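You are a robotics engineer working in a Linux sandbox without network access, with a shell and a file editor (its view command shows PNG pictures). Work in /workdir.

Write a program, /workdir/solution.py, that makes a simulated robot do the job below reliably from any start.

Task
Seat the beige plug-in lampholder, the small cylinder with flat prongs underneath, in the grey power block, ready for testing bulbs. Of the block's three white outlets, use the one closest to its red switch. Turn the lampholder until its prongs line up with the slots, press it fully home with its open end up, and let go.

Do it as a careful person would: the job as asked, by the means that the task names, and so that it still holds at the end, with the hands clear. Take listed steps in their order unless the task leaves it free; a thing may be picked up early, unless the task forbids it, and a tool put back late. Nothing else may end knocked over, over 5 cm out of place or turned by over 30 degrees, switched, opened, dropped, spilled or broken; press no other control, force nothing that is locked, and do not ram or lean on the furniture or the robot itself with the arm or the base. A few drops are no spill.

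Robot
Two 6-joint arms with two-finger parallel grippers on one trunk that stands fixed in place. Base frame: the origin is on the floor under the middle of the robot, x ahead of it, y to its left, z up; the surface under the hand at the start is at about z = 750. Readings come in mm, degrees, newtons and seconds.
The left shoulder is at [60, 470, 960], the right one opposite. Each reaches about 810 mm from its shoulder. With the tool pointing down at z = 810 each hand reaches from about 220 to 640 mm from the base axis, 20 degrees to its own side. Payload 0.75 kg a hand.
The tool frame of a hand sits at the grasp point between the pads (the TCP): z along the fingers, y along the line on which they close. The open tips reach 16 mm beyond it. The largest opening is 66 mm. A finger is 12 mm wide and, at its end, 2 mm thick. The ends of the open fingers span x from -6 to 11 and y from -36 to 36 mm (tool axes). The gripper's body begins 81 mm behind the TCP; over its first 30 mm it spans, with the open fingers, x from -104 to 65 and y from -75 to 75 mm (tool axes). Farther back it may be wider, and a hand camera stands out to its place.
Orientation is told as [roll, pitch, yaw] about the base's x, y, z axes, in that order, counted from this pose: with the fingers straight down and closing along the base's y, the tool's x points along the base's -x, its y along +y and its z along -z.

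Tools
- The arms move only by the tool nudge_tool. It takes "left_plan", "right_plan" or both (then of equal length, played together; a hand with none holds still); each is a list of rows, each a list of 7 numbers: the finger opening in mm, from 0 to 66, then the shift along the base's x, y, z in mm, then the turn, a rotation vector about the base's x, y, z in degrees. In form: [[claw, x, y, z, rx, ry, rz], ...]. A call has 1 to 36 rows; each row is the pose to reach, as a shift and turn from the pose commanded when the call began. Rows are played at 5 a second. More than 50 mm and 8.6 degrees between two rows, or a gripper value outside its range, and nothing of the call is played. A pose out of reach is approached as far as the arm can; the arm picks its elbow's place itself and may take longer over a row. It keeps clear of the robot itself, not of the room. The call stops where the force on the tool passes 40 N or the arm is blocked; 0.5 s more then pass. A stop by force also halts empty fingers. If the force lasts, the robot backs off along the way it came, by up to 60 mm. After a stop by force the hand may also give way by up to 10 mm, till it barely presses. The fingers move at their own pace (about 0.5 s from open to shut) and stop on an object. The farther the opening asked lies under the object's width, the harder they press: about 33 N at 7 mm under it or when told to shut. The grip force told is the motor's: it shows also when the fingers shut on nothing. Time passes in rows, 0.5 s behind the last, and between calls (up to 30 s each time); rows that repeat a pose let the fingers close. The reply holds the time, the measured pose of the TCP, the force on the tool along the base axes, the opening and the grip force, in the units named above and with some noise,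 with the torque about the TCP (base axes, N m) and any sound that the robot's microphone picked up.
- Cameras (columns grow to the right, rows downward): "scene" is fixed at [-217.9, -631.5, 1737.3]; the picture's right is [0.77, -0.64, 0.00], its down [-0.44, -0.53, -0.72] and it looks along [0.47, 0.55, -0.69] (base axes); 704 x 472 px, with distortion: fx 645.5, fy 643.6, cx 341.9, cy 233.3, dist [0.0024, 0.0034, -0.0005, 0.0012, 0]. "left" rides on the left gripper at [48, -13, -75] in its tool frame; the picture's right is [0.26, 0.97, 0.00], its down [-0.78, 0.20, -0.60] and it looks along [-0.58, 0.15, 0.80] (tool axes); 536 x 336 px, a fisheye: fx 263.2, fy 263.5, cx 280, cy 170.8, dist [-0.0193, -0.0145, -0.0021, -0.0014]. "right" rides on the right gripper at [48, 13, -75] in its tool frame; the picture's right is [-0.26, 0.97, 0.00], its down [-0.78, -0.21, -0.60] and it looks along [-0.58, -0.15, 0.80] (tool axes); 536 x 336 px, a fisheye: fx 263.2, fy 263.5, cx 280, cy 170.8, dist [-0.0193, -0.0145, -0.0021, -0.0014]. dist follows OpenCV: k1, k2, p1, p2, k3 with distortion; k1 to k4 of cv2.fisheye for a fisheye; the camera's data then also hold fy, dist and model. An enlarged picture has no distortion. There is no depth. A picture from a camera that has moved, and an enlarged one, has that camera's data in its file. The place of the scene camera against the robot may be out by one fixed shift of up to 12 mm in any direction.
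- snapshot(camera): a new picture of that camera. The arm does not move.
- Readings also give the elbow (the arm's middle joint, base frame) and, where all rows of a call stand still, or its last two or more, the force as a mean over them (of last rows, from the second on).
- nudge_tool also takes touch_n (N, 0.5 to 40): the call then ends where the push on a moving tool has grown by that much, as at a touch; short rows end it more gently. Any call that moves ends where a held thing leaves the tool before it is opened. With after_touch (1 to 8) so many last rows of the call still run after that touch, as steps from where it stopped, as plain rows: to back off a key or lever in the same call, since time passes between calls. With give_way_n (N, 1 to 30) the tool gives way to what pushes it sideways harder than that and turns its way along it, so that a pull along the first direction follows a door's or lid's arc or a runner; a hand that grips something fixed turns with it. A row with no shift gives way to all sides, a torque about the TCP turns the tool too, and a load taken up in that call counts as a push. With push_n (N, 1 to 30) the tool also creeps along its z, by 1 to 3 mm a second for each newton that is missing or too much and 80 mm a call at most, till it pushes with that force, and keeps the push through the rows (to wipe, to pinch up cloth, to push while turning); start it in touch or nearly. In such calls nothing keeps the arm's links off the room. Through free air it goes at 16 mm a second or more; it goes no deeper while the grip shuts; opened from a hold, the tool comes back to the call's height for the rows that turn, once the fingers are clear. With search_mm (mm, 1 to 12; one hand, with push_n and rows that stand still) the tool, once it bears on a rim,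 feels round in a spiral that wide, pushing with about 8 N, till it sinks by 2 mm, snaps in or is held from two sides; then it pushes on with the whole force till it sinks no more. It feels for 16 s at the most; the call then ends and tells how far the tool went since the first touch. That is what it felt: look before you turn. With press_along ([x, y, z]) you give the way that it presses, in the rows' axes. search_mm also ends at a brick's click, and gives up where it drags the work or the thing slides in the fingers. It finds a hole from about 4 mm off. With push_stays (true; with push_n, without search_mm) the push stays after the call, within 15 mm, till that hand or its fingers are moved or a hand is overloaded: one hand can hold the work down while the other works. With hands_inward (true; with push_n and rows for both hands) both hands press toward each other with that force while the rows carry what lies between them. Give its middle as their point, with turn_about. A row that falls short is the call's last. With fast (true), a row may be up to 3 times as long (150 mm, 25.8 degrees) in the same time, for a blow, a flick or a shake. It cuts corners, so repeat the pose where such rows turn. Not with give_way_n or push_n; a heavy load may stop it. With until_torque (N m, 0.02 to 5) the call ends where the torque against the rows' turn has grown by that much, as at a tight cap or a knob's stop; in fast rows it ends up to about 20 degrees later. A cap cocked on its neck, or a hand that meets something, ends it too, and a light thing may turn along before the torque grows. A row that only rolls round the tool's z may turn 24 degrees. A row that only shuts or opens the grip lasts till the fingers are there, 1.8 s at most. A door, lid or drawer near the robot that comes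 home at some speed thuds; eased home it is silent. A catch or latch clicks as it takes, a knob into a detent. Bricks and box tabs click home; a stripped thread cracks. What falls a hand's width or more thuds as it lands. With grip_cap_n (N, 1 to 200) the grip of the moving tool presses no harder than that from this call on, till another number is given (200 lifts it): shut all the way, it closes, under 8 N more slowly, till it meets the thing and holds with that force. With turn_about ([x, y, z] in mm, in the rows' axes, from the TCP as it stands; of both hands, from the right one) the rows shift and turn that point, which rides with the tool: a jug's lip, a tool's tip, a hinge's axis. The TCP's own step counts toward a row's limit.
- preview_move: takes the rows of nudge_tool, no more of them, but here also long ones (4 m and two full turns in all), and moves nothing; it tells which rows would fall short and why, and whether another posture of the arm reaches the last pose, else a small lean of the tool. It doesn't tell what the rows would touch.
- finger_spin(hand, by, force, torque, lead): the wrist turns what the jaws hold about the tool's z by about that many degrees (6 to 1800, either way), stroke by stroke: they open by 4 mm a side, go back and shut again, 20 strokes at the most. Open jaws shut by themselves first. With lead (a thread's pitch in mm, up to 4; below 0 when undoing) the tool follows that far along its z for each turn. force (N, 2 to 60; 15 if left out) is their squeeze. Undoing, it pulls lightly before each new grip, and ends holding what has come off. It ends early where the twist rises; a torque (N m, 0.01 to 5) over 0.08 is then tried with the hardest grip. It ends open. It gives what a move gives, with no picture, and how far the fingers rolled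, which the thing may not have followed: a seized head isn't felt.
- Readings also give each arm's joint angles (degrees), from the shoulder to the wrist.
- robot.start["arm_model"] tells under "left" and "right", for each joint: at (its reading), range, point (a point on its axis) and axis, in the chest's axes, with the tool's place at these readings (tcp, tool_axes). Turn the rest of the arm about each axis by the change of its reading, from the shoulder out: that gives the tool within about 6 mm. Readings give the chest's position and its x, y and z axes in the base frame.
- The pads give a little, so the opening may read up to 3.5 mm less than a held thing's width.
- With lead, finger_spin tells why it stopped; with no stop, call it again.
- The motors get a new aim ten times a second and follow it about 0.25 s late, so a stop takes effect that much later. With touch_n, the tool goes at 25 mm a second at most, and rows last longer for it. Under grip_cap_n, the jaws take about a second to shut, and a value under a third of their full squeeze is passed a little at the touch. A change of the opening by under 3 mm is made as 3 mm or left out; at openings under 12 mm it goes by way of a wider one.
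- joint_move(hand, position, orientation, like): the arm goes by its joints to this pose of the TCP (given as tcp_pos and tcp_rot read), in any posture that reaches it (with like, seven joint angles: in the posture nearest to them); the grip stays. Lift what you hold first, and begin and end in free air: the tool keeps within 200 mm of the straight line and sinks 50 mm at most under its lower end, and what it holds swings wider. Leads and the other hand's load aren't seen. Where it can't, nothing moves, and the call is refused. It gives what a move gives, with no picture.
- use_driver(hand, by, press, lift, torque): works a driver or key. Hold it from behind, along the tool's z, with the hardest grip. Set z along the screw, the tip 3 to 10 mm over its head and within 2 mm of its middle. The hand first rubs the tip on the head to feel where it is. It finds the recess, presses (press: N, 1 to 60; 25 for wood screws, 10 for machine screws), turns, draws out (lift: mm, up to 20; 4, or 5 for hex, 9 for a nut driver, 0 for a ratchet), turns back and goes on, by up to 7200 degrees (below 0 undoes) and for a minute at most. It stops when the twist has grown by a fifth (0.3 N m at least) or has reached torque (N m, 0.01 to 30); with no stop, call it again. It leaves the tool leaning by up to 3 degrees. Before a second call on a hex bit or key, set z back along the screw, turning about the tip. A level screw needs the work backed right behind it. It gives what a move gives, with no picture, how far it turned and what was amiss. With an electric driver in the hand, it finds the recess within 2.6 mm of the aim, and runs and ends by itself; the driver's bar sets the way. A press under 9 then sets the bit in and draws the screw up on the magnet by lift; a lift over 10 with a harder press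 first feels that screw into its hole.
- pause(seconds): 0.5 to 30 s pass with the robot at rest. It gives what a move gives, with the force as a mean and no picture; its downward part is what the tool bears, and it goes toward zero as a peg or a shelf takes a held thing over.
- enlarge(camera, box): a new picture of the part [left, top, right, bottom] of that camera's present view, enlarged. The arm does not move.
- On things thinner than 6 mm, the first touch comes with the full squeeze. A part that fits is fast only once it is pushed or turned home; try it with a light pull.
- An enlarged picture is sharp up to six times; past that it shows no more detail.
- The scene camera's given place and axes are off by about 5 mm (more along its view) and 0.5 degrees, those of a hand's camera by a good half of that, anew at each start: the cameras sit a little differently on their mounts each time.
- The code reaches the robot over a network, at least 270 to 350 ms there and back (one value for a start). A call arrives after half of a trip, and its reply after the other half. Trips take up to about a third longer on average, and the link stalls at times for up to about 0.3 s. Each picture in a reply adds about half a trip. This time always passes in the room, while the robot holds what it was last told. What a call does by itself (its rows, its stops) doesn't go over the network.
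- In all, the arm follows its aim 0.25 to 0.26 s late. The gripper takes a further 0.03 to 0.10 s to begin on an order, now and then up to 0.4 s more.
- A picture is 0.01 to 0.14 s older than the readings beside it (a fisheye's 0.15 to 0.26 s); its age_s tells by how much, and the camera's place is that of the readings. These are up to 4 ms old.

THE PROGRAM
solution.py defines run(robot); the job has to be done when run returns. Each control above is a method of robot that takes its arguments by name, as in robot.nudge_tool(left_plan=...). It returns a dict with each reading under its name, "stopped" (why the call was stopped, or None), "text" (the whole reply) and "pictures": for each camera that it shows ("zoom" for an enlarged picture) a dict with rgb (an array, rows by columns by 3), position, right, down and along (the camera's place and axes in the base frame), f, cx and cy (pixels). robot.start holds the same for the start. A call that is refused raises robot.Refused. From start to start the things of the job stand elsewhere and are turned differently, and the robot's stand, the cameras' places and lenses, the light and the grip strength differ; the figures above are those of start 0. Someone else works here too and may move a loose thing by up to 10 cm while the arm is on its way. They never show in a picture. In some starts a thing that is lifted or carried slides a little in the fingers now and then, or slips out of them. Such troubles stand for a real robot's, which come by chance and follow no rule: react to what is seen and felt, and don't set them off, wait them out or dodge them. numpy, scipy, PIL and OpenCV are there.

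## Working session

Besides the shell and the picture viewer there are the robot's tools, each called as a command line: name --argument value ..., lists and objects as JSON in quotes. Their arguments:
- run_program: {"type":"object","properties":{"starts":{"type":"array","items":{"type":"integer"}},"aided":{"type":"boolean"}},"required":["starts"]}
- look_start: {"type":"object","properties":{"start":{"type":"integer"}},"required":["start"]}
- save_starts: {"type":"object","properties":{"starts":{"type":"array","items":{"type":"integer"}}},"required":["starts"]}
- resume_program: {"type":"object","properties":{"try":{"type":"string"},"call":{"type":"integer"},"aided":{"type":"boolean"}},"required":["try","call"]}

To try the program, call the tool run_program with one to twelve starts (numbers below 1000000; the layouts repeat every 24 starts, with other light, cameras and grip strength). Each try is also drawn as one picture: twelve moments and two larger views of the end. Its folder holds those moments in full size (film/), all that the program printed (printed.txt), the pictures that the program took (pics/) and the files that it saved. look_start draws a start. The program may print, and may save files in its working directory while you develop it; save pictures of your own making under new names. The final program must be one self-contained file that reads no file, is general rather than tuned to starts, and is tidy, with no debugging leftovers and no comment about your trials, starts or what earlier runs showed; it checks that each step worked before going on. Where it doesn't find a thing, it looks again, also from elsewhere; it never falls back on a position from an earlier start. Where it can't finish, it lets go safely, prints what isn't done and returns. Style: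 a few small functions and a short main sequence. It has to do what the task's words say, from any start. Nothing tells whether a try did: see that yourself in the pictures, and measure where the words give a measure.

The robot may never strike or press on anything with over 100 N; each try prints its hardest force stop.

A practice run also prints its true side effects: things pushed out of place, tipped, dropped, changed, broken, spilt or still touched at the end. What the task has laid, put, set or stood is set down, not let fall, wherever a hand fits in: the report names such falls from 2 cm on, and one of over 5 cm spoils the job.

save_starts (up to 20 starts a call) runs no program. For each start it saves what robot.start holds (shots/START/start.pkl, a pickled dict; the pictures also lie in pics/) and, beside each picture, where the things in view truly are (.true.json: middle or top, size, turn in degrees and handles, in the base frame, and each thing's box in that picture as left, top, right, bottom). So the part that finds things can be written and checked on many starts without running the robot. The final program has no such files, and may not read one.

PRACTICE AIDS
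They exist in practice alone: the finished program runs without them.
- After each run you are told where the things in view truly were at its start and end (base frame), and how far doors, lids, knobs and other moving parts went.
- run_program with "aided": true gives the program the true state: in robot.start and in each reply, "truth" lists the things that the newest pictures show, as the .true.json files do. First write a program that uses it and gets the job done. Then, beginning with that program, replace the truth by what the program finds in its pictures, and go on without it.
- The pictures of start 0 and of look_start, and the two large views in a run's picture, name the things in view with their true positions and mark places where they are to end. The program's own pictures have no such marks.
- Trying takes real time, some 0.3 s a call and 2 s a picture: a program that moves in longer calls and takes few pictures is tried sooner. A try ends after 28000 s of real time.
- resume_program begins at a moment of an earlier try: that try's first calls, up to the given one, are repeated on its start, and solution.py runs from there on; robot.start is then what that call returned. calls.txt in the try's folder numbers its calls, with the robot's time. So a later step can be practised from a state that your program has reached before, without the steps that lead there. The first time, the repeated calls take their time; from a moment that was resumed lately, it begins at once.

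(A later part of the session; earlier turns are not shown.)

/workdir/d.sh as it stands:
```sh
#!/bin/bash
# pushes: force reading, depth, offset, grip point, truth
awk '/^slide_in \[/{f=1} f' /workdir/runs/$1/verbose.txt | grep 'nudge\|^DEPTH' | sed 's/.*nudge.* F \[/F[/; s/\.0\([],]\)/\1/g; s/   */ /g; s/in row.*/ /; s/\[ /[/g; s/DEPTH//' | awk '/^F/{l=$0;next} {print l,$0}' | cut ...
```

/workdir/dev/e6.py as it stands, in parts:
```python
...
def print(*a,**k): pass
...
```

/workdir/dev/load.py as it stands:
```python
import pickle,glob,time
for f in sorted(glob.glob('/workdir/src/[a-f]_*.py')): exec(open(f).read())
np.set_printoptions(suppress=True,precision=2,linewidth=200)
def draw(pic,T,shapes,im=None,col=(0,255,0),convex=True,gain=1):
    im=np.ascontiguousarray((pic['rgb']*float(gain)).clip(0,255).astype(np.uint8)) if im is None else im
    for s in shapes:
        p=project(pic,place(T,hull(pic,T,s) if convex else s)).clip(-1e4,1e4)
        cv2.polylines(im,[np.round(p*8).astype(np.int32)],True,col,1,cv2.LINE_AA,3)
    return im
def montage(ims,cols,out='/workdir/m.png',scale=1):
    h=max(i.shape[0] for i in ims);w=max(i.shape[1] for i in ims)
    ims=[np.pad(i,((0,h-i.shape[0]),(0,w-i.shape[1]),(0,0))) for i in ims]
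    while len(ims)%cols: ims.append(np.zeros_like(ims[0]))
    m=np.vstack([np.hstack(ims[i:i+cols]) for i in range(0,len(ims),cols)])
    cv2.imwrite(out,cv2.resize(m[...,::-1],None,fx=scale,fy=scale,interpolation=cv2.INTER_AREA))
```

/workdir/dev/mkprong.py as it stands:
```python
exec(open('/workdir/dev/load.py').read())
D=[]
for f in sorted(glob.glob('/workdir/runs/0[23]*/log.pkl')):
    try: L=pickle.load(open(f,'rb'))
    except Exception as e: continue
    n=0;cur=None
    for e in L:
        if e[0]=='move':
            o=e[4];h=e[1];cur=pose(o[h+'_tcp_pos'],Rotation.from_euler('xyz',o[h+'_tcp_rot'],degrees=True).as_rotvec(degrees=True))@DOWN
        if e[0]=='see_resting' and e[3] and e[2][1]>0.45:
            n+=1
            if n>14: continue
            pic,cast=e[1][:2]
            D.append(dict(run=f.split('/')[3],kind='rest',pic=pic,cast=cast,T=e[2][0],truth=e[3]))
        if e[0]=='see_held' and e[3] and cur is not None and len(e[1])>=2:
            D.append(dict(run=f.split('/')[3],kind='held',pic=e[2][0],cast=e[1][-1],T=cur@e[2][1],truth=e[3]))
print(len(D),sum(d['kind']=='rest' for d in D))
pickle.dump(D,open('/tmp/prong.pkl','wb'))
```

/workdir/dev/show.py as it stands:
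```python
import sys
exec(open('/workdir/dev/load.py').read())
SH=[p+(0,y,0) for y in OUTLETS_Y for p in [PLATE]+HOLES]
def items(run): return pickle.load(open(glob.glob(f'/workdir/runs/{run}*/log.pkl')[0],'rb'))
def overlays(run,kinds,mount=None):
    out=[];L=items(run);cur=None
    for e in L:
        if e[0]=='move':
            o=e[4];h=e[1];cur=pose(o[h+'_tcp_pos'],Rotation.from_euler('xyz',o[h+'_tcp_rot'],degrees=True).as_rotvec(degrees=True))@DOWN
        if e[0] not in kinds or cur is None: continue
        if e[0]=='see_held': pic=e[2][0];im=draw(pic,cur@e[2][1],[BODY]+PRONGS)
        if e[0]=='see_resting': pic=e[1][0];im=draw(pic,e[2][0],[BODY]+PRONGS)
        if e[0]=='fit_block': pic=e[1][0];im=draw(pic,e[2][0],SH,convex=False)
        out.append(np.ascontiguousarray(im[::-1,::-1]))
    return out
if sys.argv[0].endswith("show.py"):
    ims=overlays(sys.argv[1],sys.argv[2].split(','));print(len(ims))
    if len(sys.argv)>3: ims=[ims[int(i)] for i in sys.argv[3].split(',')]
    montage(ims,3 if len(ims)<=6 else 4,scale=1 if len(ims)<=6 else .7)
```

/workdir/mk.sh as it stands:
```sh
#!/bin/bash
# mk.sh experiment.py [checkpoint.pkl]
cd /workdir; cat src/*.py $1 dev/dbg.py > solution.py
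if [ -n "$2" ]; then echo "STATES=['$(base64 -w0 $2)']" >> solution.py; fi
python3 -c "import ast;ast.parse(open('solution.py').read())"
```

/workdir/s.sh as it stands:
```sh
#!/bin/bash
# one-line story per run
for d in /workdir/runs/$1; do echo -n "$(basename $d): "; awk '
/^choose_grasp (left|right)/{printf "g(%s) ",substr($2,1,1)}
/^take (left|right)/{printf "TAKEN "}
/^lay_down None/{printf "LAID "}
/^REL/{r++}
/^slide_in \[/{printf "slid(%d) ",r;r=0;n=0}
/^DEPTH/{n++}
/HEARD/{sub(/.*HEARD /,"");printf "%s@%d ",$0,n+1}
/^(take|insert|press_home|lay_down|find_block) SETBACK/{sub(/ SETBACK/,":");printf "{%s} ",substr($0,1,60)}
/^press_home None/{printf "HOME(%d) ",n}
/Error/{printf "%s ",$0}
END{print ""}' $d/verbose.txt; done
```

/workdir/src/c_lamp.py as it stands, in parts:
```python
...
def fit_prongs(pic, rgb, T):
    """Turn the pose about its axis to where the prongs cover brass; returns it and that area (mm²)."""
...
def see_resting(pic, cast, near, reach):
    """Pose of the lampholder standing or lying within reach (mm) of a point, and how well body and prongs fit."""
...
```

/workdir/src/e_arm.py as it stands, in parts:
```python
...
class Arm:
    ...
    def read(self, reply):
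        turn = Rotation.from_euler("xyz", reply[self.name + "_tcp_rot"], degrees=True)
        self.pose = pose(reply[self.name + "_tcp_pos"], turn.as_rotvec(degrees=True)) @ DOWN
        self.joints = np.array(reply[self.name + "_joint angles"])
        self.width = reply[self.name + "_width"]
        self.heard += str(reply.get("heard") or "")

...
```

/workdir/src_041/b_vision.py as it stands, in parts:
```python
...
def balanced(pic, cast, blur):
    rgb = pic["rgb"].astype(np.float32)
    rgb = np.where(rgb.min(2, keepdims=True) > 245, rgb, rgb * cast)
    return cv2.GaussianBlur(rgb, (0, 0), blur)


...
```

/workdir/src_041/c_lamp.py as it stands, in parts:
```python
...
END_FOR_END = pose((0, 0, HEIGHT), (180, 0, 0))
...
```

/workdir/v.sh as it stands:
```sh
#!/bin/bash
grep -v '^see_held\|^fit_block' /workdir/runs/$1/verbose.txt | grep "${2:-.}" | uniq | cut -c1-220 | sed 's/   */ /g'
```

```bash
cd /workdir && python3 dev/mkprong.py && cat > dev/evends.py <<'EOF'
exec(open('/workdir/dev/load.py').read())
from multiprocessing import Pool
cv2.setNumThreads(1)
D=pickle.load(open('/tmp/prong.pkl','rb'))
def one(k):
    d=D[k];rgb=balanced(d['pic'],d['cast'],1.2)
    return fit_prongs(d['pic'],rgb,d['T'])[1],fit_prongs(d['pic'],rgb,d['T']@END_FOR_END)[1]
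if __name__=='__main__':
    R=Pool(2).map(one,range(len(D)))
    for kind in ('rest','held'):
        rows=[(k,d['run'],d['truth'][2],round(r[0]),round(r[1])) for k,(d,r) in enumerate(zip(D,R)) if d['kind']==kind and (kind=='held' or d['T'][2,2]>0.7)]
        print(kind,len(rows),'flips',[x for x in rows if x[4]>max(x[3],10)])
        print('   near',[x for x in rows if 3<x[4]<=max(x[3],10)][:20])
        print('   inverted not flipped',[x for x in rows if x[2]>150 and x[4]<=max(x[3],10)])
        if kind=='held': print('   low',[x for x in rows if x[3]<10])
EOF
python3 dev/evends.py
```

```text
707 459
rest 314 flips []
   near []
   inverted not flipped []
held 248 flips [(655, '038_start22', 180, -41, 104), (656, '038_start22', 176, -39, 127), (657, '038_start22', 180, -43, 132), (658, '038_start22', 173, -24, 143), (659, '038_start22', 175, -36, 141)]
   near [(31, '022_start2', 7, 17, 6), (192, '029_start1', 15, 146, 4), (239, '032_start1', 1, 85, 7), (240, '032_start1', 5, 87, 5), (241, '032_start1', 6, 84, 14)]
   inverted not flipped []
   low [(32, '022_start2', 2, 5, -43), (33, '022_start2', 2, -1, -32), (34, '022_start2', 3, 8, -31), (36, '022_start2', 2, 9, -6), (37, '022_start2', 2, -7, -4), (112, '028_start1', 88, 9, -40), (655, '038_start22', 180, -41, 104), (656, '038_start22', 176, -39, 127), (657, '038_start22', 180, -43, 132), (658, '038_start22', 173, -24, 143), (659, '038_start22', 175, -36, 141)]
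```

```bash
cd /workdir && cat > /tmp/t.py <<'EOF'
exec(open('/workdir/dev/load.py').read())
L=pickle.load(open('/workdir/runs/038_start22/log.pkl','rb'))
for e in L:
    if e[0]=='see_resting' and e[3][2]>150:
        T,q,p=see_resting(*e[1]);print(T[:3,2],T[:3,3],round(q,2),round(p), round(np.degrees(np.arctan2(T[1,1],T[0,1]))))
EOF
python3 /tmp/t.py; ./mk.sh /dev/null
```

```text
[-0.07 -1.    0.  ] [332.72 205.76 733.77] 0.55 -22 176
[-0.  0.  1.] [328.29 149.46 758.49] 0.82 0 91
[-0. -0.  1.] [328.6  149.52 756.76] 0.83 0 89
[-0.04  0.    1.  ] [302.79 154.85 744.25] 0.81 -28 -176
[ 0.03  0.   -1.  ] [301.47 154.55 784.1 ] 0.8 55 172
[ 0.04 -0.02 -1.  ] [298.9  147.43 788.2 ] 0.71 87 168
[-0.  0. -1.] [318.49 164.94 780.78] 0.75 111 167
[ 0.01  0.02 -1.  ] [317.91 164.51 780.62] 0.72 157 169
[ 0.01  0.   -1.  ] [314.61 162.73 781.51] 0.64 140 169
[-0.01  0.02 -1.  ] [322.06 163.87 780.84] 0.74 126 172
[ 0.    0.02 -1.  ] [321.47 163.56 780.74] 0.7 181 170
[ 0.01  0.01 -1.  ] [319.11 162.34 781.76] 0.67 164 170
[ 0.03  0.02 -1.  ] [318.27 160.56 783.24] 0.56 149 169
[ 0.03  0.01 -1.  ] [318.56 159.71 784.62] 0.63 118 170
```

run_program --starts '[22,20,7,12,28]' --aided true

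```text
start 22: the program ran to its end; ended at 299 s after 231 calls; force stops 0; side effects: none; picture: runs/042_start22/film.png
truly, at the start (base frame, mm): plug-in lampholder middle [316.0, 99.0, 778.0], turned 11.0 degrees; right bench outlet middle [490.0, -45.0, 781.0], turned -90.0 degrees; reset button middle [480.0, -84.0, 792.0], slid to -0.0 (shut 0.0, open 3.0); power block switch middle [490.0, -142.0, 794.0], turned to -12.0 degrees (shut -12.0, open 12.0); test button middle [500.0, -84.0, 792.0], slid to -0.0 (shut 0.0, open 3.0); dimmer knob middle [490.0, -213.0, 797.0], turned to 135.0 degrees (shut -135.0, open 135.0); pliers middle [433.0, -249.0, 758.0], turned 88.0 degrees; voltage pen button middle [588.0, -14.0, 770.0], slid to -0.0 (shut 0.0, open 2.0); insulating tape middle [500.0, -322.0, 759.0], turned -90.0 degrees; outlet tester middle [578.0, 159.0, 763.0], turned -107.0 degrees; cross screwdriver middle [595.0, -225.0, 765.0], turned -84.0 degrees; battery cap middle [575.0, 73.0, 759.0], turned 99.0 degrees; voltage pen middle [585.0, 0.0, 759.0], turned 99.0 degrees
truly, at the end (base frame, mm): plug-in lampholder middle [205.0, 80.0, 767.0], turned 96.0 degrees; right bench outlet middle [490.0, -45.0, 781.0], turned -90.0 degrees; pliers middle [433.0, -249.0, 758.0], turned 88.0 degrees; dimmer knob middle [490.0, -213.0, 797.0], turned to 135.0 degrees (shut -135.0, open 135.0); reset button middle [480.0, -84.0, 792.0], slid to -0.0 (shut 0.0, open 3.0); insulating tape middle [500.0, -322.0, 759.0], turned -90.0 degrees; test button middle [500.0, -84.0, 792.0], slid to -0.0 (shut 0.0, open 3.0); power block switch middle [490.0, -142.0, 794.0], turned to -12.0 degrees (shut -12.0, open 12.0); battery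 cap middle [575.0, 73.0, 759.0], turned 99.0 degrees; voltage pen middle [585.0, 0.0, 759.0], turned 99.0 degrees; voltage pen button middle [588.0, -14.0, 770.0], slid to -0.0 (shut 0.0, open 2.0); outlet tester middle [578.0, 159.0, 763.0], turned -107.0 degrees; cross screwdriver middle [595.0, -225.0, 765.0], turned -84.0 degrees; sponge middle [600.0, -520.0, 816.0]
truly, parts that move: reset button slides from 0 (shut) to 3 (open) mm: -0 at the start, -0 to -0 on the way, -0 at the end; power block switch turns from -12 (shut) to 12 (open) degrees: -12 at the start, -12 to -12 on the way, -12 at the end; test button slides from 0 (shut) to 3 (open) mm: -0 at the start, -0 to -0 on the way, -0 at the end; dimmer knob turns from -135 (shut) to 135 (open) degrees: 135 at the start, 135 to 135 on the way, 135 at the end; voltage pen button slides from 0 (shut) to 2 (open) mm: -0 at the start, -0 to -0 on the way, -0 at the end; fourth lampholder turns from -2 (shut) to 2 (open) degrees: 0 at the start, 0 to 0 on the way, 0 at the end
Setback: the lampholder is no longer where it was
Setback: no arm can reach the lampholder
Setback: no arm can reach the lampholder
Setback: no arm can reach the lampholder
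Setback: no arm can reach the lampholder
Setback: no arm can reach the lampholder
Setback: no arm can reach the lampholder
Setback: no arm can reach the lampholder
Setback: no arm can reach the lampholder
Setback: no arm can reach the lampholder
Not done: the lampholder is not seated in the outlet

start 20: the program ran to its end; ended at 118 s after 72 calls; force stops 1, the hardest at 40 N; side effects: none; picture: runs/042_start20/film.png
truly, at the start (base frame, mm): plug-in lampholder middle [385.0, -8.0, 778.0], turned -60.0 degrees; right bench outlet middle [540.0, 5.0, 781.0], turned -90.0 degrees; reset button middle [530.0, -34.0, 792.0], slid to -0.0 (shut 0.0, open 3.0); test button middle [550.0, -34.0, 792.0], slid to -0.0 (shut 0.0, open 3.0); power block switch middle [540.0, -92.0, 794.0], turned to -12.0 degrees (shut -12.0, open 12.0); dimmer knob middle [540.0, -163.0, 797.0], turned to 135.0 degrees (shut -135.0, open 135.0); battery cap middle [625.0, 123.0, 759.0], turned 99.0 degrees; pliers middle [483.0, -199.0, 758.0], turned 88.0 degrees; voltage pen button middle [638.0, 36.0, 770.0], slid to -0.0 (shut 0.0, open 2.0); voltage pen middle [635.0, 50.0, 759.0], turned 99.0 degrees; outlet tester middle [628.0, 209.0, 763.0], turned -107.0 degrees; insulating tape middle [550.0, -272.0, 759.0], turned -90.0 degrees
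truly, at the end (base frame, mm): plug-in lampholder middle [539.0, 5.0, 803.0], turned -90.0 degrees; right bench outlet middle [540.0, 5.0, 781.0], turned -90.0 degrees; reset button middle [530.0, -34.0, 792.0], slid to -0.0 (shut 0.0, open 3.0); test button middle [550.0, -34.0, 792.0], slid to -0.0 (shut 0.0, open 3.0); power block switch middle [540.0, -92.0, 794.0], turned to -12.0 degrees (shut -12.0, open 12.0); dimmer knob middle [540.0, -163.0, 797.0], turned to 135.0 degrees (shut -135.0, open 135.0); voltage pen button middle [638.0, 36.0, 770.0], slid to -0.0 (shut 0.0, open 2.0); voltage pen middle [635.0, 50.0, 759.0], turned 99.0 degrees; pliers middle [483.0, -199.0, 758.0], turned 88.0 degrees; cross screwdriver middle [645.0, -175.0, 765.0], turned -84.0 degrees; battery cap middle [625.0, 123.0, 759.0], turned 99.0 degrees; chrome cover plate middle [750.0, -30.0, 760.0], turned -90.0 degrees; outlet tester middle [628.0, 209.0, 763.0], turned -107.0 degrees; extension cord middle [493.0, 588.0, 754.0]; warm white globe bulb middle [905.0, -77.0, 802.0], turned 180.0 degrees; neutral cord tail middle [481.0, 635.0, 753.0]
truly, parts that move: reset button slides from 0 (shut) to 3 (open) mm: -0 at the start, -0 to -0 on the way, -0 at the end; test button slides from 0 (shut) to 3 (open) mm: -0 at the start, -0 to -0 on the way, -0 at the end; power block switch turns from -12 (shut) to 12 (open) degrees: -12 at the start, -12 to -12 on the way, -12 at the end; dimmer knob turns from -135 (shut) to 135 (open) degrees: 135 at the start, 135 to 135 on the way, 135 at the end; voltage pen button slides from 0 (shut) to 2 (open) mm: -0 at the start, -0 to -0 on the way, -0 at the end; fourth lampholder turns from -2 (shut) to 2 (open) degrees: 0 at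 the start, 0 to 0 on the way, 0 at the end
The lampholder is plugged in.

start 7: the program ran to its end; ended at 104 s after 67 calls; force stops 0; side effects: none; picture: runs/042_start7/film.png
truly, at the start (base frame, mm): plug-in lampholder middle [335.0, -16.0, 778.0], turned 94.0 degrees; right bench outlet middle [540.0, -45.0, 781.0], turned -90.0 degrees; reset button middle [530.0, -84.0, 792.0], slid to -0.0 (shut 0.0, open 3.0); power block switch middle [540.0, -142.0, 794.0], turned to -12.0 degrees (shut -12.0, open 12.0); dimmer knob middle [540.0, -213.0, 797.0], turned to 135.0 degrees (shut -135.0, open 135.0); test button middle [550.0, -84.0, 792.0], slid to -0.0 (shut 0.0, open 3.0); pliers middle [483.0, -249.0, 758.0], turned 88.0 degrees; insulating tape middle [550.0, -322.0, 759.0], turned -90.0 degrees; cross screwdriver middle [645.0, -225.0, 765.0], turned -84.0 degrees; battery cap middle [625.0, 73.0, 759.0], turned 99.0 degrees; outlet tester middle [628.0, 159.0, 763.0], turned -107.0 degrees; voltage pen middle [635.0, 0.0, 759.0], turned 99.0 degrees
truly, at the end (base frame, mm): plug-in lampholder middle [540.0, -45.0, 803.0], turned 92.0 degrees; right bench outlet middle [540.0, -45.0, 781.0], turned -90.0 degrees; reset button middle [530.0, -84.0, 792.0], slid to -0.0 (shut 0.0, open 3.0); test button middle [550.0, -84.0, 792.0], slid to -0.0 (shut 0.0, open 3.0); power block switch middle [540.0, -142.0, 794.0], turned to -12.0 degrees (shut -12.0, open 12.0); dimmer knob middle [540.0, -213.0, 797.0], turned to 135.0 degrees (shut -135.0, open 135.0); voltage pen button middle [638.0, -14.0, 770.0], slid to -0.0 (shut 0.0, open 2.0); voltage pen middle [635.0, 0.0, 759.0], turned 99.0 degrees; cross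 screwdriver middle [645.0, -225.0, 765.0], turned -84.0 degrees; pliers middle [483.0, -249.0, 758.0], turned 88.0 degrees; battery cap middle [625.0, 73.0, 759.0], turned 99.0 degrees; chrome cover plate middle [750.0, -80.0, 760.0], turned -90.0 degrees; insulating tape middle [550.0, -322.0, 759.0], turned -90.0 degrees; outlet tester middle [628.0, 159.0, 763.0], turned -107.0 degrees; fourth lampholder middle [579.0, 453.0, 767.0], turned to 0.0 degrees (shut -2.0, open 2.0); extension cord middle [492.0, 538.0, 754.0]
truly, parts that move: reset button slides from 0 (shut) to 3 (open) mm: -0 at the start, -0 to -0 on the way, -0 at the end; power block switch turns from -12 (shut) to 12 (open) degrees: -12 at the start, -12 to -12 on the way, -12 at the end; dimmer knob turns from -135 (shut) to 135 (open) degrees: 135 at the start, 135 to 135 on the way, 135 at the end; test button slides from 0 (shut) to 3 (open) mm: -0 at the start, -0 to -0 on the way, -0 at the end; fourth lampholder turns from -2 (shut) to 2 (open) degrees: 0 at the start, 0 to 0 on the way, 0 at the end; voltage pen button slides from 0 (shut) to 2 (open) mm: -0 at the start, -0 to -0 on the way, -0 at the end
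The lampholder is plugged in.

start 12: the program ran to its end; ended at 116 s after 74 calls; force stops 0; side effects: none; picture: runs/042_start12/film.png
truly, at the start (base frame, mm): plug-in lampholder middle [452.0, 8.0, 778.0], turned 111.0 degrees; right bench outlet middle [540.0, 5.0, 781.0], turned -90.0 degrees; power block switch middle [540.0, -92.0, 794.0], turned to -12.0 degrees (shut -12.0, open 12.0); dimmer knob middle [540.0, -163.0, 797.0], turned to 135.0 degrees (shut -135.0, open 135.0); reset button middle [530.0, -34.0, 792.0], slid to -0.0 (shut 0.0, open 3.0); pliers middle [483.0, -199.0, 758.0], turned 88.0 degrees; test button middle [550.0, -34.0, 792.0], slid to -0.0 (shut 0.0, open 3.0); insulating tape middle [550.0, -272.0, 759.0], turned -90.0 degrees; cross screwdriver middle [645.0, -175.0, 765.0], turned -84.0 degrees; voltage pen middle [635.0, 50.0, 759.0], turned 99.0 degrees
truly, at the end (base frame, mm): plug-in lampholder middle [539.0, 5.0, 803.0], turned 89.0 degrees; right bench outlet middle [540.0, 5.0, 781.0], turned -90.0 degrees; reset button middle [530.0, -34.0, 792.0], slid to -0.0 (shut 0.0, open 3.0); test button middle [550.0, -34.0, 792.0], slid to -0.0 (shut 0.0, open 3.0); power block switch middle [540.0, -92.0, 794.0], turned to -12.0 degrees (shut -12.0, open 12.0); voltage pen button middle [638.0, 36.0, 770.0], slid to -0.0 (shut 0.0, open 2.0); voltage pen middle [635.0, 50.0, 759.0], turned 99.0 degrees; dimmer knob middle [540.0, -163.0, 797.0], turned to 135.0 degrees (shut -135.0, open 135.0); battery cap middle [625.0, 123.0, 759.0], turned 99.0 degrees; pliers middle [483.0, -199.0, 758.0], turned 88.0 degrees; outlet tester middle [628.0, 209.0, 763.0], turned -107.0 degrees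; cross screwdriver middle [645.0, -175.0, 765.0], turned -84.0 degrees; chrome cover plate middle [750.0, -30.0, 760.0], turned -90.0 degrees; insulating tape middle [550.0, -272.0, 759.0], turned -90.0 degrees; sponge middle [650.0, -470.0, 816.0]; parts dish middle [890.0, 95.0, 771.0], turned -90.0 degrees
truly, parts that move: power block switch turns from -12 (shut) to 12 (open) degrees: -12 at the start, -12 to -12 on the way, -12 at the end; dimmer knob turns from -135 (shut) to 135 (open) degrees: 135 at the start, 135 to 135 on the way, 135 at the end; reset button slides from 0 (shut) to 3 (open) mm: -0 at the start, -0 to -0 on the way, -0 at the end; test button slides from 0 (shut) to 3 (open) mm: -0 at the start, -0 to -0 on the way, -0 at the end; fourth lampholder turns from -2 (shut) to 2 (open) degrees: 0 at the start, 0 to 0 on the way, 0 at the end; voltage pen button slides from 0 (shut) to 2 (open) mm: -0 at the start, -0 to -0 on the way, -0 at the end
The lampholder is plugged in.

start 28: the program ran to its end; ended at 341 s after 223 calls; force stops 0; side effects: none; picture: runs/042_start28/film.png
truly, at the start (base frame, mm): plug-in lampholder middle [348.0, 67.0, 778.0], turned 150.0 degrees; right bench outlet middle [490.0, -45.0, 781.0], turned -90.0 degrees; reset button middle [480.0, -84.0, 792.0], slid to -0.0 (shut 0.0, open 3.0); power block switch middle [490.0, -142.0, 794.0], turned to -12.0 degrees (shut -12.0, open 12.0); test button middle [500.0, -84.0, 792.0], slid to -0.0 (shut 0.0, open 3.0); dimmer knob middle [490.0, -213.0, 797.0], turned to 135.0 degrees (shut -135.0, open 135.0); pliers middle [433.0, -249.0, 758.0], turned 88.0 degrees; voltage pen middle [585.0, 0.0, 759.0], turned 99.0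 degrees; cross screwdriver middle [595.0, -225.0, 765.0], turned -84.0 degrees; battery cap middle [575.0, 73.0, 759.0], turned 99.0 degrees; chrome cover plate middle [700.0, -80.0, 760.0], turned -90.0 degrees; outlet tester middle [578.0, 159.0, 763.0], turned -107.0 degrees
truly, at the end (base frame, mm): plug-in lampholder middle [490.0, -45.0, 803.0], turned 89.0 degrees; right bench outlet middle [490.0, -45.0, 781.0], turned -90.0 degrees; reset button middle [480.0, -84.0, 792.0], slid to -0.0 (shut 0.0, open 3.0); test button middle [500.0, -84.0, 792.0], slid to -0.0 (shut 0.0, open 3.0); power block switch middle [490.0, -142.0, 794.0], turned to -12.0 degrees (shut -12.0, open 12.0); voltage pen button middle [588.0, -14.0, 770.0], slid to -0.0 (shut 0.0, open 2.0); voltage pen middle [585.0, 0.0, 759.0], turned 99.0 degrees; dimmer knob middle [490.0, -213.0, 797.0], turned to 135.0 degrees (shut -135.0, open 135.0); battery cap middle [575.0, 73.0, 759.0], turned 99.0 degrees; pliers middle [433.0, -249.0, 758.0], turned 88.0 degrees; cross screwdriver middle [595.0, -225.0, 765.0], turned -84.0 degrees; outlet tester middle [578.0, 159.0, 763.0], turned -107.0 degrees; chrome cover plate middle [700.0, -80.0, 760.0], turned -90.0 degrees; insulating tape middle [500.0, -322.0, 759.0], turned -90.0 degrees; fourth lampholder middle [529.0, 453.0, 767.0], turned to 0.0 degrees (shut -2.0, open 2.0); split cord end middle [438.0, 538.0, 752.0], turned -90.0 degrees
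truly, parts that move: reset button slides from 0 (shut) to 3 (open) mm: -0 at the start, -0 to -0 on the way, -0 at the end; power block switch turns from -12 (shut) to 12 (open) degrees: -12 at the start, -12 to -12 on the way, -12 at the end; test button slides from 0 (shut) to 3 (open) mm: -0 at the start, -0 to -0 on the way, -0 at the end; dimmer knob turns from -135 (shut) to 135 (open) degrees: 135 at the start, 135 to 135 on the way, 135 at the end; fourth lampholder turns from -2 (shut) to 2 (open) degrees: 0 at the start, 0 to 0 on the way, 0 at the end; voltage pen button slides from 0 (shut) to 2 (open) mm: -0 at the start, -0 to -0 on the way, -0 at the end
Setback: the lampholder is no longer where it was
Setback: stopped in row 7 (left hand): the held thing left the tool; the commanded pose is now the measured one
Setback: stopped in row 6 (left hand): the held thing left the tool; the commanded pose is now the measured one
The lampholder is plugged in.
```

```bash
cd /workdir && ./s.sh '042*'; ./v.sh 042_start22 'see_\|take\|choose\|SETB\|left the\|find_\|lay' | cut -c1-200 | head -32; ./d.sh 042_start20;
```

```text
042_start12: g(l) g(l) TAKEN slid(3) snap@11 HOME(13) 
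042_start20: g(r) g(r) TAKEN slid(3) snap@11 HOME(13) 
042_start22: g(l) g(r) {take: the lampholder is no longer where it was} g(l) {take: no arm can reach the lampholder} g(l) {take: no arm can reach the lampholder} g(l) {take: no arm can reach the lampholder} g(l) {take: no arm can reach the lampholder} g(l) {take: no arm can reach the lampholder} g(l) {take: no arm can reach the lampholder} g(l) {take: no arm can reach the lampholder} g(l) {take: no arm can reach the lampholder} g(l) {take: no arm can reach the lampholder} 
042_start28: g(l) {take: the lampholder is no longer where it was} g(l) TAKEN LAID g(l) {take: stopped in row 7 (left hand): the held thing left the } g(l) {take: stopped in row 6 (left hand): the held thing left the } g(l) g(l) TAKEN LAID g(r) TAKEN slid(3) snap@10 HOME(12) 
042_start7: g(r) g(r) TAKEN slid(3) snap@9 HOME(11) 
find_block [[490.7 -50.5 790. ] z[ -0. 0. 100.] yaw89]
see_resting [[323.3 134.4 762. ] z[ -9. -100. 1.] yaw175] 0.58 -24.20 truth ([316.0, 99.0, 778.0], 11.0, 0)
find_lampholder [[323.3 134.4 762. ] z[ -9. -100. 1.] yaw175] False
choose_grasp left [[322.3 122.4 771.5] z[ -4. -50. -87.] yaw175] False take 17.33 seat -110.07
see_resting [[311.2 102. 756.4] z[ -2. 0. 100.] yaw87] 0.63 0.00 truth ([316.0, 99.0, 778.0], 11.0, 0)
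see_resting [[311.1 101.9 756.9] z[ -3. 0. 100.] yaw89] 0.62 0.00 truth ([316.0, 99.0, 778.0], 11.0, 0)
choose_grasp right [[311.4 97.9 794.5] z[ -6. 73. -68.] yaw-176] True take 17.60 seat 17.04
see_resting [[315. 90.4 770. ] z[ 1. -1. 100.] yaw-171] 0.83 12.26 truth ([316.0, 99.0, 778.0], 11.0, 0)
see_resting [[314.8 91. 769.6] z[ 2. -0. 100.] yaw-171] 0.86 23.24 truth ([316.0, 99.0, 778.0], 11.0, 0)
see_resting [[381.7 78.3 835.2] z[-82. 57. 0.] yaw-124] 0.01 0.00 truth ([205.0, 80.0, 767.0], 96.0, 90)
take SETBACK the lampholder is no longer where it was
find_block [[490.2 -50.7 790. ] z[ 0. -0. 100.] yaw88]
see_resting [[204.2 94.6 770.9] z[-92. -39. -2.] yaw-72] 0.45 50.03 truth ([205.0, 80.0, 767.0], 96.0, 90)
see_resting [[574.1 152.5 767.7] z[ 0. -1. -100.] yaw-137] 0.03 30.55 truth ([205.0, 80.0, 767.0], 96.0, 90)
see_resting [[ 503.6 -120.4 780.3] z[ -2. 100. 1.] yaw-178] 0.01 -33.44 truth ([205.0, 80.0, 767.0], 96.0, 90)
see_resting [[193.1 105.2 702.3] z[ 7. -100. -1.] yaw-176] 0.44 -55.37 truth ([205.0, 80.0, 767.0], 96.0, 90)
see_resting [[582. 174.1 792.7] z[-22. -98. -0.] yaw-126] 0.10 0.00 truth ([205.0, 80.0, 767.0], 96.0, 90)
see_resting [[234.9 81.8 769.6] z[-100. -7. -4.] yaw108] 0.61 208.37 truth ([205.0, 80.0, 767.0], 96.0, 90)
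find_lampholder [[234.9 81.8 769.6] z[-100. -7. -4.] yaw108] True
choose_grasp left [[223. 80.5 771.5] z[-35. 9. -93.] yaw94] True take 10.41 seat -98.77
see_resting [[223.9 80.9 766. ] z[-100. -5. -0.] yaw93] 0.60 131.43 truth ([205.0, 80.0, 767.0], 96.0, 90)
see_resting [[199.9 97.9 767.2] z[-43. -90. -1.] yaw154] 0.42 -52.55 truth ([205.0, 80.0, 767.0], 96.0, 90)
choose_grasp SETBACK no arm can reach the lampholder
take SETBACK no arm can reach the lampholder
find_block [[490.6 -50.4 790. ] z[ -0. -0. 100.] yaw88]
see_resting [[171.5 101.9 768.4] z[ 57. -82. -0.] yaw-145] 0.39 -57.95 truth ([205.0, 80.0, 767.0], 96.0, 90)
see_resting [[591.2 128.7 776.2] z[31. 95. -0.] yaw162] 0.02 188.32 truth ([205.0, 80.0, 767.0], 96.0, 90)
see_resting [[227.7 84.8 762.7] z[-100. -8. 0.] yaw92] 0.40 85.19 truth ([205.0, 80.0, 767.0], 96.0, 90)
see_resting [[597.9 154.7 755.8] z[ -0. 0. 100.] yaw109] 0.11 1.27 truth ([205.0, 80.0, 767.0], 96.0, 90)
see_resting [[234.7 81.7 769.1] z[-100. -7. -4.] yaw111] 0.67 204.40 truth ([205.0, 80.0, 767.0], 96.0, 90)
find_lampholder [[234.7 81.7 769.1] z[-100. -7. -4.] yaw111] True
choose_grasp left [[222.7 80.4 771.5] z[-35. 9. -93.] yaw94] True take 10.14 seat -98.77
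F[14.4, 10.5, 9.1] w 34.3   9.2 off [0.9 0.4] grip [-2.5 -0.8 1.1] ([541, 6, 808], -90, 4)
F[7.9, 5.6, 11] w 34.3   9.4 off [0.1 0.5] grip [-2.5 -0.9 1.3] ([540, 6, 808], -90, 3)
F[2.9, 4.7, 11.6] w 34.2   10.1 off [0.1 -0.2] grip [-2.3 -0.9 1.4] ([540, 5, 808], -90, 2)
F[6.6, 6.9, 16] w 34.3   10.6 off [-0.5 -1.3] grip [-2.2 -0.8 1.3] ([540, 5, 808], -89, 1)
F[0.7, 1.4, 18.3] w 34.3   10.9 off [-0.9 -2.5] grip [-2.2 -0.7 0.4] ([540, 4, 807], -89, 1)
F[-1.2, -4.7, 22.6] w 34.3   11.0 off [-1. -1.9] grip [-2.3 -0.6 0.4] ([540, 5, 807], -89, 1)
F[-14, -16.6, 23.3] w 34.3   11.1 off [-0.5 -0.9] grip [-2.1 -0.7 1.1] ([540, 5, 807], -89, 0)
F[12.9, 4.2, 21.8] w 34.4   12.6 off [-1.9 -2.2] grip [-2.2 -0.5 0.6] ([539, 4, 806], -90, 2)
F[-10.1, -15.5, 26.1] w 34.3   13.0 off [-1.3 -1.2] grip [-2.4 -0.4 0.3] ([539, 4, 806], -90, 1)
F[11.7, 2.6, 25.3] w 34.3   13.7 off [-1.6 -1.3] grip [-2.6 -0.4 0.5] ([539, 5, 805], -89, 0)
F[-13.5, -16.6, 27.4] w 34.3 HEARD snap  15.3 off [-1.8 -1.2] grip [-3.1 -0.9 0.5] ([539, 5, 803], -90, 1)
F[3.8, 3.6, 2] w 34.3 stopped    15.6 off [-1.2 -0.6] grip [-3. -0.7 0.9] ([539, 5, 803], -90, 1)
F[16.5, 15.3, -8.7] w 49.3   16.4 off [-0.6 0.2] grip [-0.4 -2. 41.6] ([539, 5, 803], -90, 1)
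```

View /workdir/runs/042_start22/film.png

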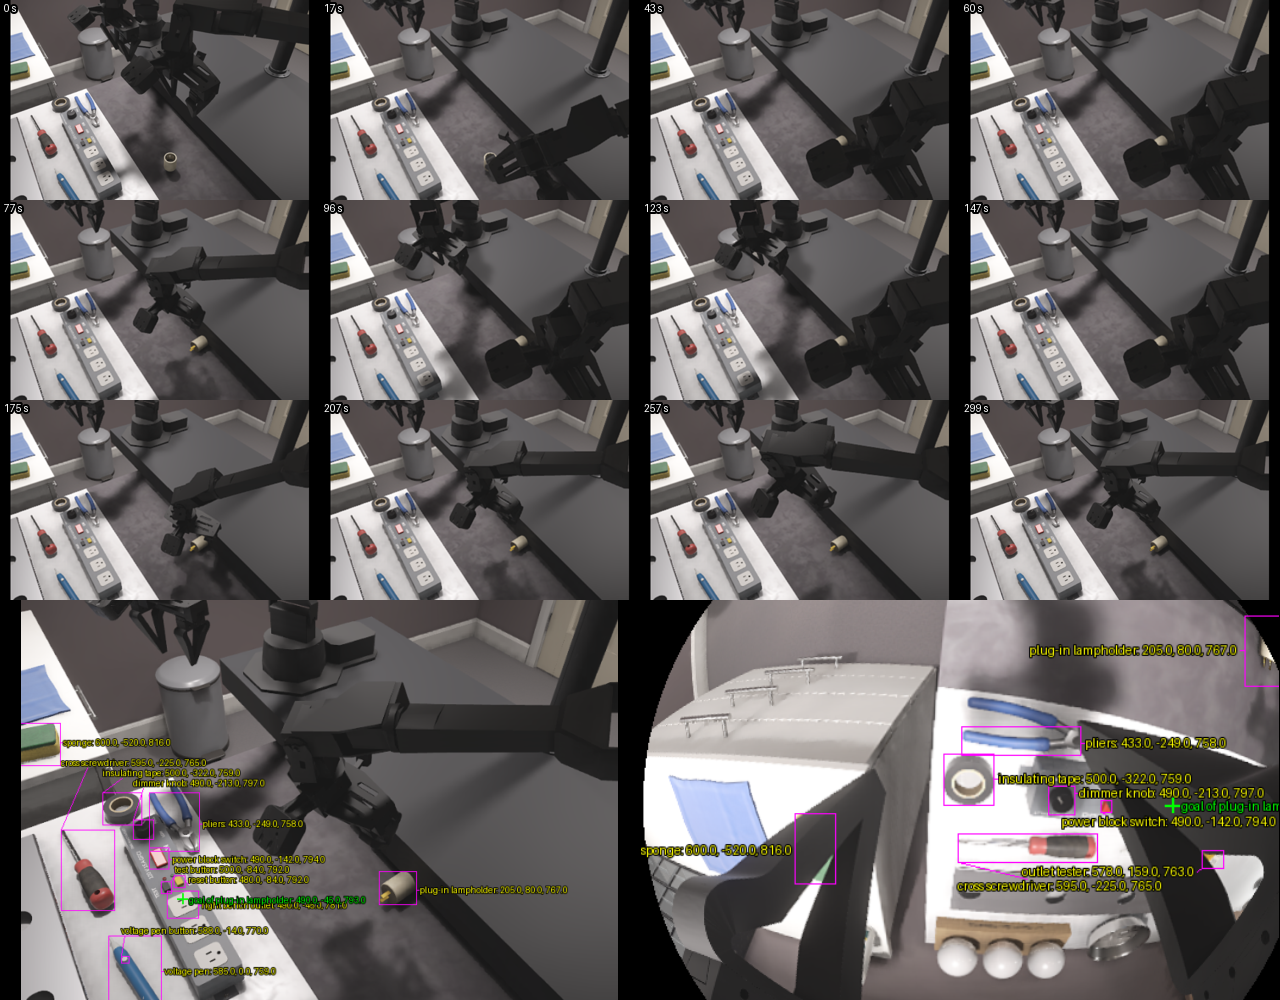

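```bash
cd /workdir && python3 dev/show.py 042_start22 see_resting 4,5,6,9,11,12,13,14 && ./v.sh 042_start22 | sed -n 20,34p | cut -c1-200; grep -rn "STAND" src/*.py
```

```text
77
see_resting [[314.8 91. 769.6] z[ 2. -0. 100.] yaw-171] 0.86 23.24 truth ([316.0, 99.0, 778.0], 11.0, 0)
 19 nudge r 28.4 step [ 66. 5.7 25. -27.7 1. 0.4 -0.1] -> [321.1, 39.7, 825.2] [1.2, -47.3, 93.3] q [53, 38, 0, 94, 74, 31, -101] F [-7.0, -11.8, 6.3] w 66.1 
see_resting [[381.7 78.3 835.2] z[-82. 57. 0.] yaw-124] 0.01 0.00 truth ([205.0, 80.0, 767.0], 96.0, 90)
take SETBACK the lampholder is no longer where it was
 21 nudge r 31.2 step [ 66. 3.7 -30.5 50.3 0.6 -0.5 -0.2] -> [323.7, 12.0, 856.7] [1.6, -47.0, 93.2] q [51, 31, 0, 99, 70, 33, -99] F [8.9, 13.4, -7.8] w 66.1 
 22 nudge r 33.2 step [66. 0.4 1. 61.5 0.5 -0.5 0.2] -> [323.5, 11.1, 912.8] [1.3, -46.7, 93.3] q [51, 25, 0, 97, 59, 37, -86] F [-1.0, 1.4, -9.1] w 66.1 
 23 joint r 35.8 step None -> [330.2, -81.3, 1004.2] [-0.3, 15.6, 14.8] q [51, 34, 0, 52, 9, 107, 38] F [-15.0, -19.9, -8.2] w 66.1 
find_block [[490.2 -50.7 790. ] z[ 0. -0. 100.] yaw88]
 25 joint r 38.2 step None -> [330.3, -81.3, 1004.3] [-0.4, 15.6, 14.8] q [51, 34, 0, 52, 9, 107, 38] F [-10.7, -15.7, -5.2] w 66.1 
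see_resting [[204.2 94.6 770.9] z[-92. -39. -2.] yaw-72] 0.45 50.03 truth ([205.0, 80.0, 767.0], 96.0, 90)
see_resting [[574.1 152.5 767.7] z[ 0. -1. -100.] yaw-137] 0.03 30.55 truth ([205.0, 80.0, 767.0], 96.0, 90)
see_resting [[ 503.6 -120.4 780.3] z[ -2. 100. 1.] yaw-178] 0.01 -33.44 truth ([205.0, 80.0, 767.0], 96.0, 90)
 30 joint r 43.1 step None -> [350.8, -327.8, 1020.9] [-0.1, 1.8, 20.1] q [26, -5, 0, 103, 0, 84, 6] F [13.7, 7.8, 4.2] w 66.1 
 31 joint l 45.0 step None -> [290.8, 82.7, 1004.3] [0.8, 30.0, 0.7] q [50, 32, 0, 58, 23, 108, 54] F [-14.1, 16.9, -6.0] w 66.1 
see_resting [[193.1 105.2 702.3] z[ 7. -100. -1.] yaw-176] 0.44 -55.37 truth ([205.0, 80.0, 767.0], 96.0, 90)
src/f_plan.py:6:STAND = np.array([(-500, -1000, 0), (185, 1000, TABLE_Z + 85)])
src/f_plan.py:23:               box_distance(np.vstack([body, tips]), STAND) - 8,
```

View /workdir/m.png

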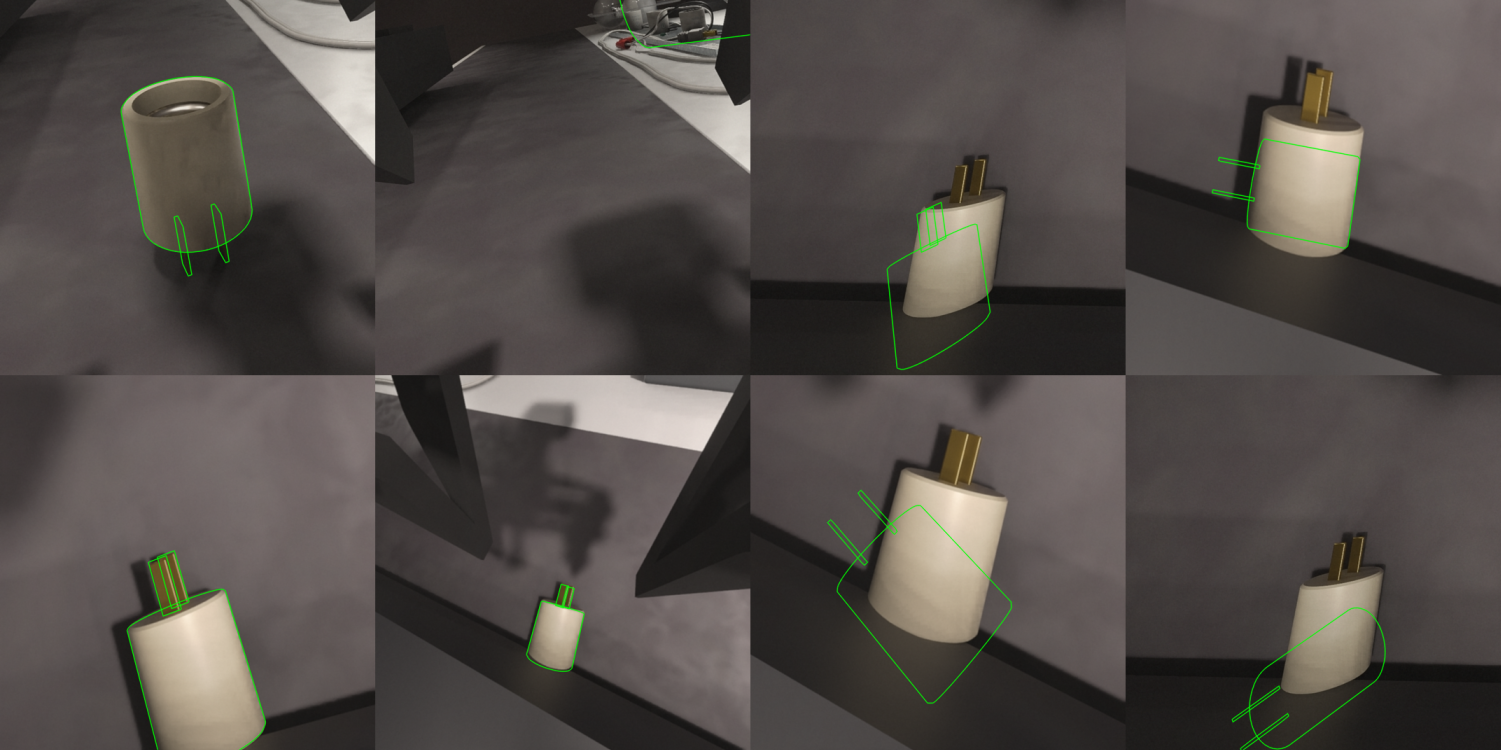

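```bash
cd /workdir && grep -n 'choose_grasp\|SETBACK\|lay_down\|^take' runs/042_start28/verbose.txt | cut -c1-150; n=$(grep -n 'held thing l' runs/042_start28/verbose.txt | head -1 | cut -d: -f1); sed -n "$((n-9)),$((n))p" runs/042_start28/verbose.txt | sed 's/   */ /g' | cut -c1-230;  n=$(grep -n 'nudge.*held thing l' runs/042_start28/verbose.txt | sed -n 2p | cut -d: -f1); sed -n "$((n-9)),$((n+6))p" runs/042_start28/verbose.txt | sed 's/   */ /g' | cut -c1-230
```

```text
11:choose_grasp left [[355.3  73.7 794.5] z[-27. -75. -60.] yaw-20] False take 23.92 seat -6.41
19:take SETBACK the lampholder is no longer where it was
33:choose_grasp left [[275.8 149.3 777.2] z[-13. -22. -97.] yaw59] True take 26.27 seat -64.00
48:take left
59:lay_down None
71:choose_grasp left [[379.2  14.2 771.5] z[-23. -56. -80.] yaw151] True take 9.48 seat 11.51
85:take SETBACK stopped in row 7 (left hand): the held thing left the tool; the commanded pose is now the measured one
100:choose_grasp left [[390.6  30.4 771.4] z[ -9. -61. -78.] yaw158] True take 6.93 seat 5.76
114:take SETBACK stopped in row 6 (left hand): the held thing left the tool; the commanded pose is now the measured one
128:choose_grasp left [[411.1  68.9 794.5] z[ 80.  -4. -60.] yaw87] False take 23.92 seat 3.16
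133:choose_grasp left [[394.   43.3 778. ] z[ 72. -11. -68.] yaw81] True take 17.57 seat -125.65
150:take left
161:lay_down None
173:choose_grasp right [[375.7   7.  771.5] z[-14.  59. -80.] yaw12] True take 11.03 seat 10.42
190:take right
see_resting [[355.4 -13.7 760.3] z[51. 86. 5.] yaw163] 0.79 68.18 truth ([367.0, -3.0, 768.0], -26.0, 90)
 70 nudge l 105.8 step [ 66. -22.4 -41.4 -35.8 2.1 -1.9 -1.7] -> [375.2, 31.9, 815.3] [-6.0, 33.8, 56.2] q [43, 41, 0, 83, 42, 52, 75] F [-11.4, 13.5, 4.5] w 66.0 
see_resting [[354.7 -17.6 762.6] z[51. 86. 6.] yaw164] 0.77 91.63 truth ([367.0, -3.0, 768.0], -26.0, 90)
 72 nudge l 108.5 step [ 49. -5.4 -17.8 -25.5 0.6 -0.3 -0.2] -> [370.6, 13.5, 787.5] [-6.4, 32.9, 55.4] q [45, 46, 0, 80, 42, 49, 76] F [-13.5, 12.9, 5.1] w 49.1 
 73 nudge l 110.2 step [49. 2.9 -4.3 23.9 -1.6 -1.1 -0.1] -> [369.9, 12.1, 789.8] [-5.8, 32.9, 56.0] q [45, 46, 0, 79, 42, 50, 77] F [-2.9, 3.4, -8.7] w 49.1 
see_resting [[354.4 -19.3 764.2] z[51. 86. 2.] yaw155] 0.78 99.29 truth ([367.0, -3.0, 768.0], -26.0, 90)
 75 nudge l 112.8 step [ 49. -2.8 -2.4 -44.5 -0.7 2.5 0.2] -> [366.8, 4.6, 769.1] [-6.4, 35.6, 55.5] q [45, 49, 0, 79, 47, 48, 72] F [-14.3, 12.9, 5.5] w 49.1 
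see_resting [[352.6 -20.3 764.1] z[51. 86. 2.] yaw156] 0.77 85.11 truth ([367.0, -3.0, 768.0], -26.0, 90)
 77 nudge l 115.5 step [0. 0. 0. 0. 0. 0. 0.] -> [367.4, 4.0, 769.2] [-6.5, 35.7, 55.6] q [45, 49, 0, 78, 47, 48, 72] F [-6.3, 6.4, 5.2] w 34.5 
 78 nudge l 118.1 step [ 0. 3. -2.9 79.7 -1.7 -1.7 -0. ] -> [370.9, 1.7, 828.0] [-7.8, 36.0, 55.0] q [45, 42, 0, 78, 44, 52, 77] F [3.7, -2.6, -0.3] w 0.0 stopped in row 7 (left hand): the held thing left the tool; the commanded p
see_resting [[367.5 -1.2 760.8] z[40. 92. 3.] yaw159] 0.74 40.54 truth ([380.0, 12.0, 768.0], -20.0, 90)
 97 nudge l 146.1 step [ 66. -16.6 -46.9 -33.9 0.9 -1.3 -1. ] -> [378.2, 46.5, 815.0] [-13.1, 34.6, 58.8] q [42, 36, 0, 94, 51, 40, 68] F [-10.2, 10.8, 4.5] w 65.6 
see_resting [[367.3 -4.6 763.2] z[40. 92. 6.] yaw161] 0.69 84.29 truth ([380.0, 12.0, 768.0], -20.0, 90)
 99 nudge l 148.8 step [ 49. -1.3 -18.2 -24.8 1.5 -0.8 -0.3] -> [376.6, 29.0, 791.5] [-13.3, 33.1, 58.6] q [44, 40, 0, 91, 50, 38, 69] F [-11.3, 12.8, 4.1] w 48.6 
see_resting [[366.9 -5.7 765.4] z[41. 91. 0.] yaw156] 0.71 87.45 truth ([380.0, 12.0, 768.0], -20.0, 90)
 101 nudge l 151.2 step [ 49. 3. -6.8 -20.9 -3.1 1.7 -0.8] -> [379.4, 20.8, 770.0] [-13.9, 36.3, 57.3] q [44, 45, 0, 88, 57, 38, 62] F [-13.1, 9.9, 6.0] w 48.6 
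see_resting [[365.6 -6.4 765.4] z[40. 91. 0.] yaw157] 0.79 55.02 truth ([380.0, 12.0, 768.0], -20.0, 90)
 103 nudge l 153.6 step [49. -2.6 -3.2 17.8 -0.5 -1.4 0.4] -> [376.5, 20.8, 770.4] [-13.8, 36.2, 57.7] q [44, 44, 0, 89, 58, 38, 62] F [11.5, -10.8, -9.2] w 48.6 
 104 nudge l 155.5 step [0. 0. 0. 0. 0. 0. 0.] -> [376.3, 21.2, 770.5] [-13.7, 36.1, 57.8] q [44, 44, 0, 89, 57, 38, 62] F [10.4, -9.5, -3.2] w 34.5 
 105 nudge l 158.1 step [ 0. -4.5 2.7 55.5 0. 0.3 -0.6] -> [373.5, 20.3, 827.6] [-14.2, 36.0, 57.0] q [44, 37, 0, 90, 51, 41, 70] F [4.3, -4.3, 0.0] w 0.0 stopped in row 6 (left hand): the held thing left the tool; the commanded p
take SETBACK stopped in row 6 (left hand): the held thing left the tool; the commanded pose is now the measured one
 106 nudge l 160.1 step [66. 0. 0. 0. 0. 0. 0.] -> [374.0, 20.1, 827.6] [-14.2, 36.0, 57.2] q [44, 37, 0, 90, 51, 41, 70] F [5.1, -4.1, 0.1] w 65.8 
 107 nudge l 161.9 step [66. 3.6 24.8 47.1 -0.2 -0.4 0.3] -> [377.4, 43.1, 863.6] [-13.3, 35.9, 57.8] q [42, 31, 0, 92, 48, 45, 73] F [11.7, -11.3, -7.1] w 65.8 
 108 nudge l 163.9 step [66. 1. -0.8 55.1 -0.3 -0.4 -0. ] -> [378.9, 43.7, 914.4] [-13.3, 35.7, 57.8] q [42, 26, 0, 89, 42, 51, 80] F [-2.4, 1.2, -8.8] w 65.8 
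 109 joint l 165.9 step None -> [353.0, 326.8, 1020.5] [-0.2, 1.2, -20.0] q [26, -5, 0, 103, 0, 83, 6] F [13.0, -6.4, 3.5] w 65.8 
 110 joint r 168.0 step None -> [330.3, -82.6, 1004.2] [-0.8, 15.6, 14.9] q [52, 34, 0, 52, 9, 107, 38] F [-17.7, -21.9, -8.4] w 66.0 
```

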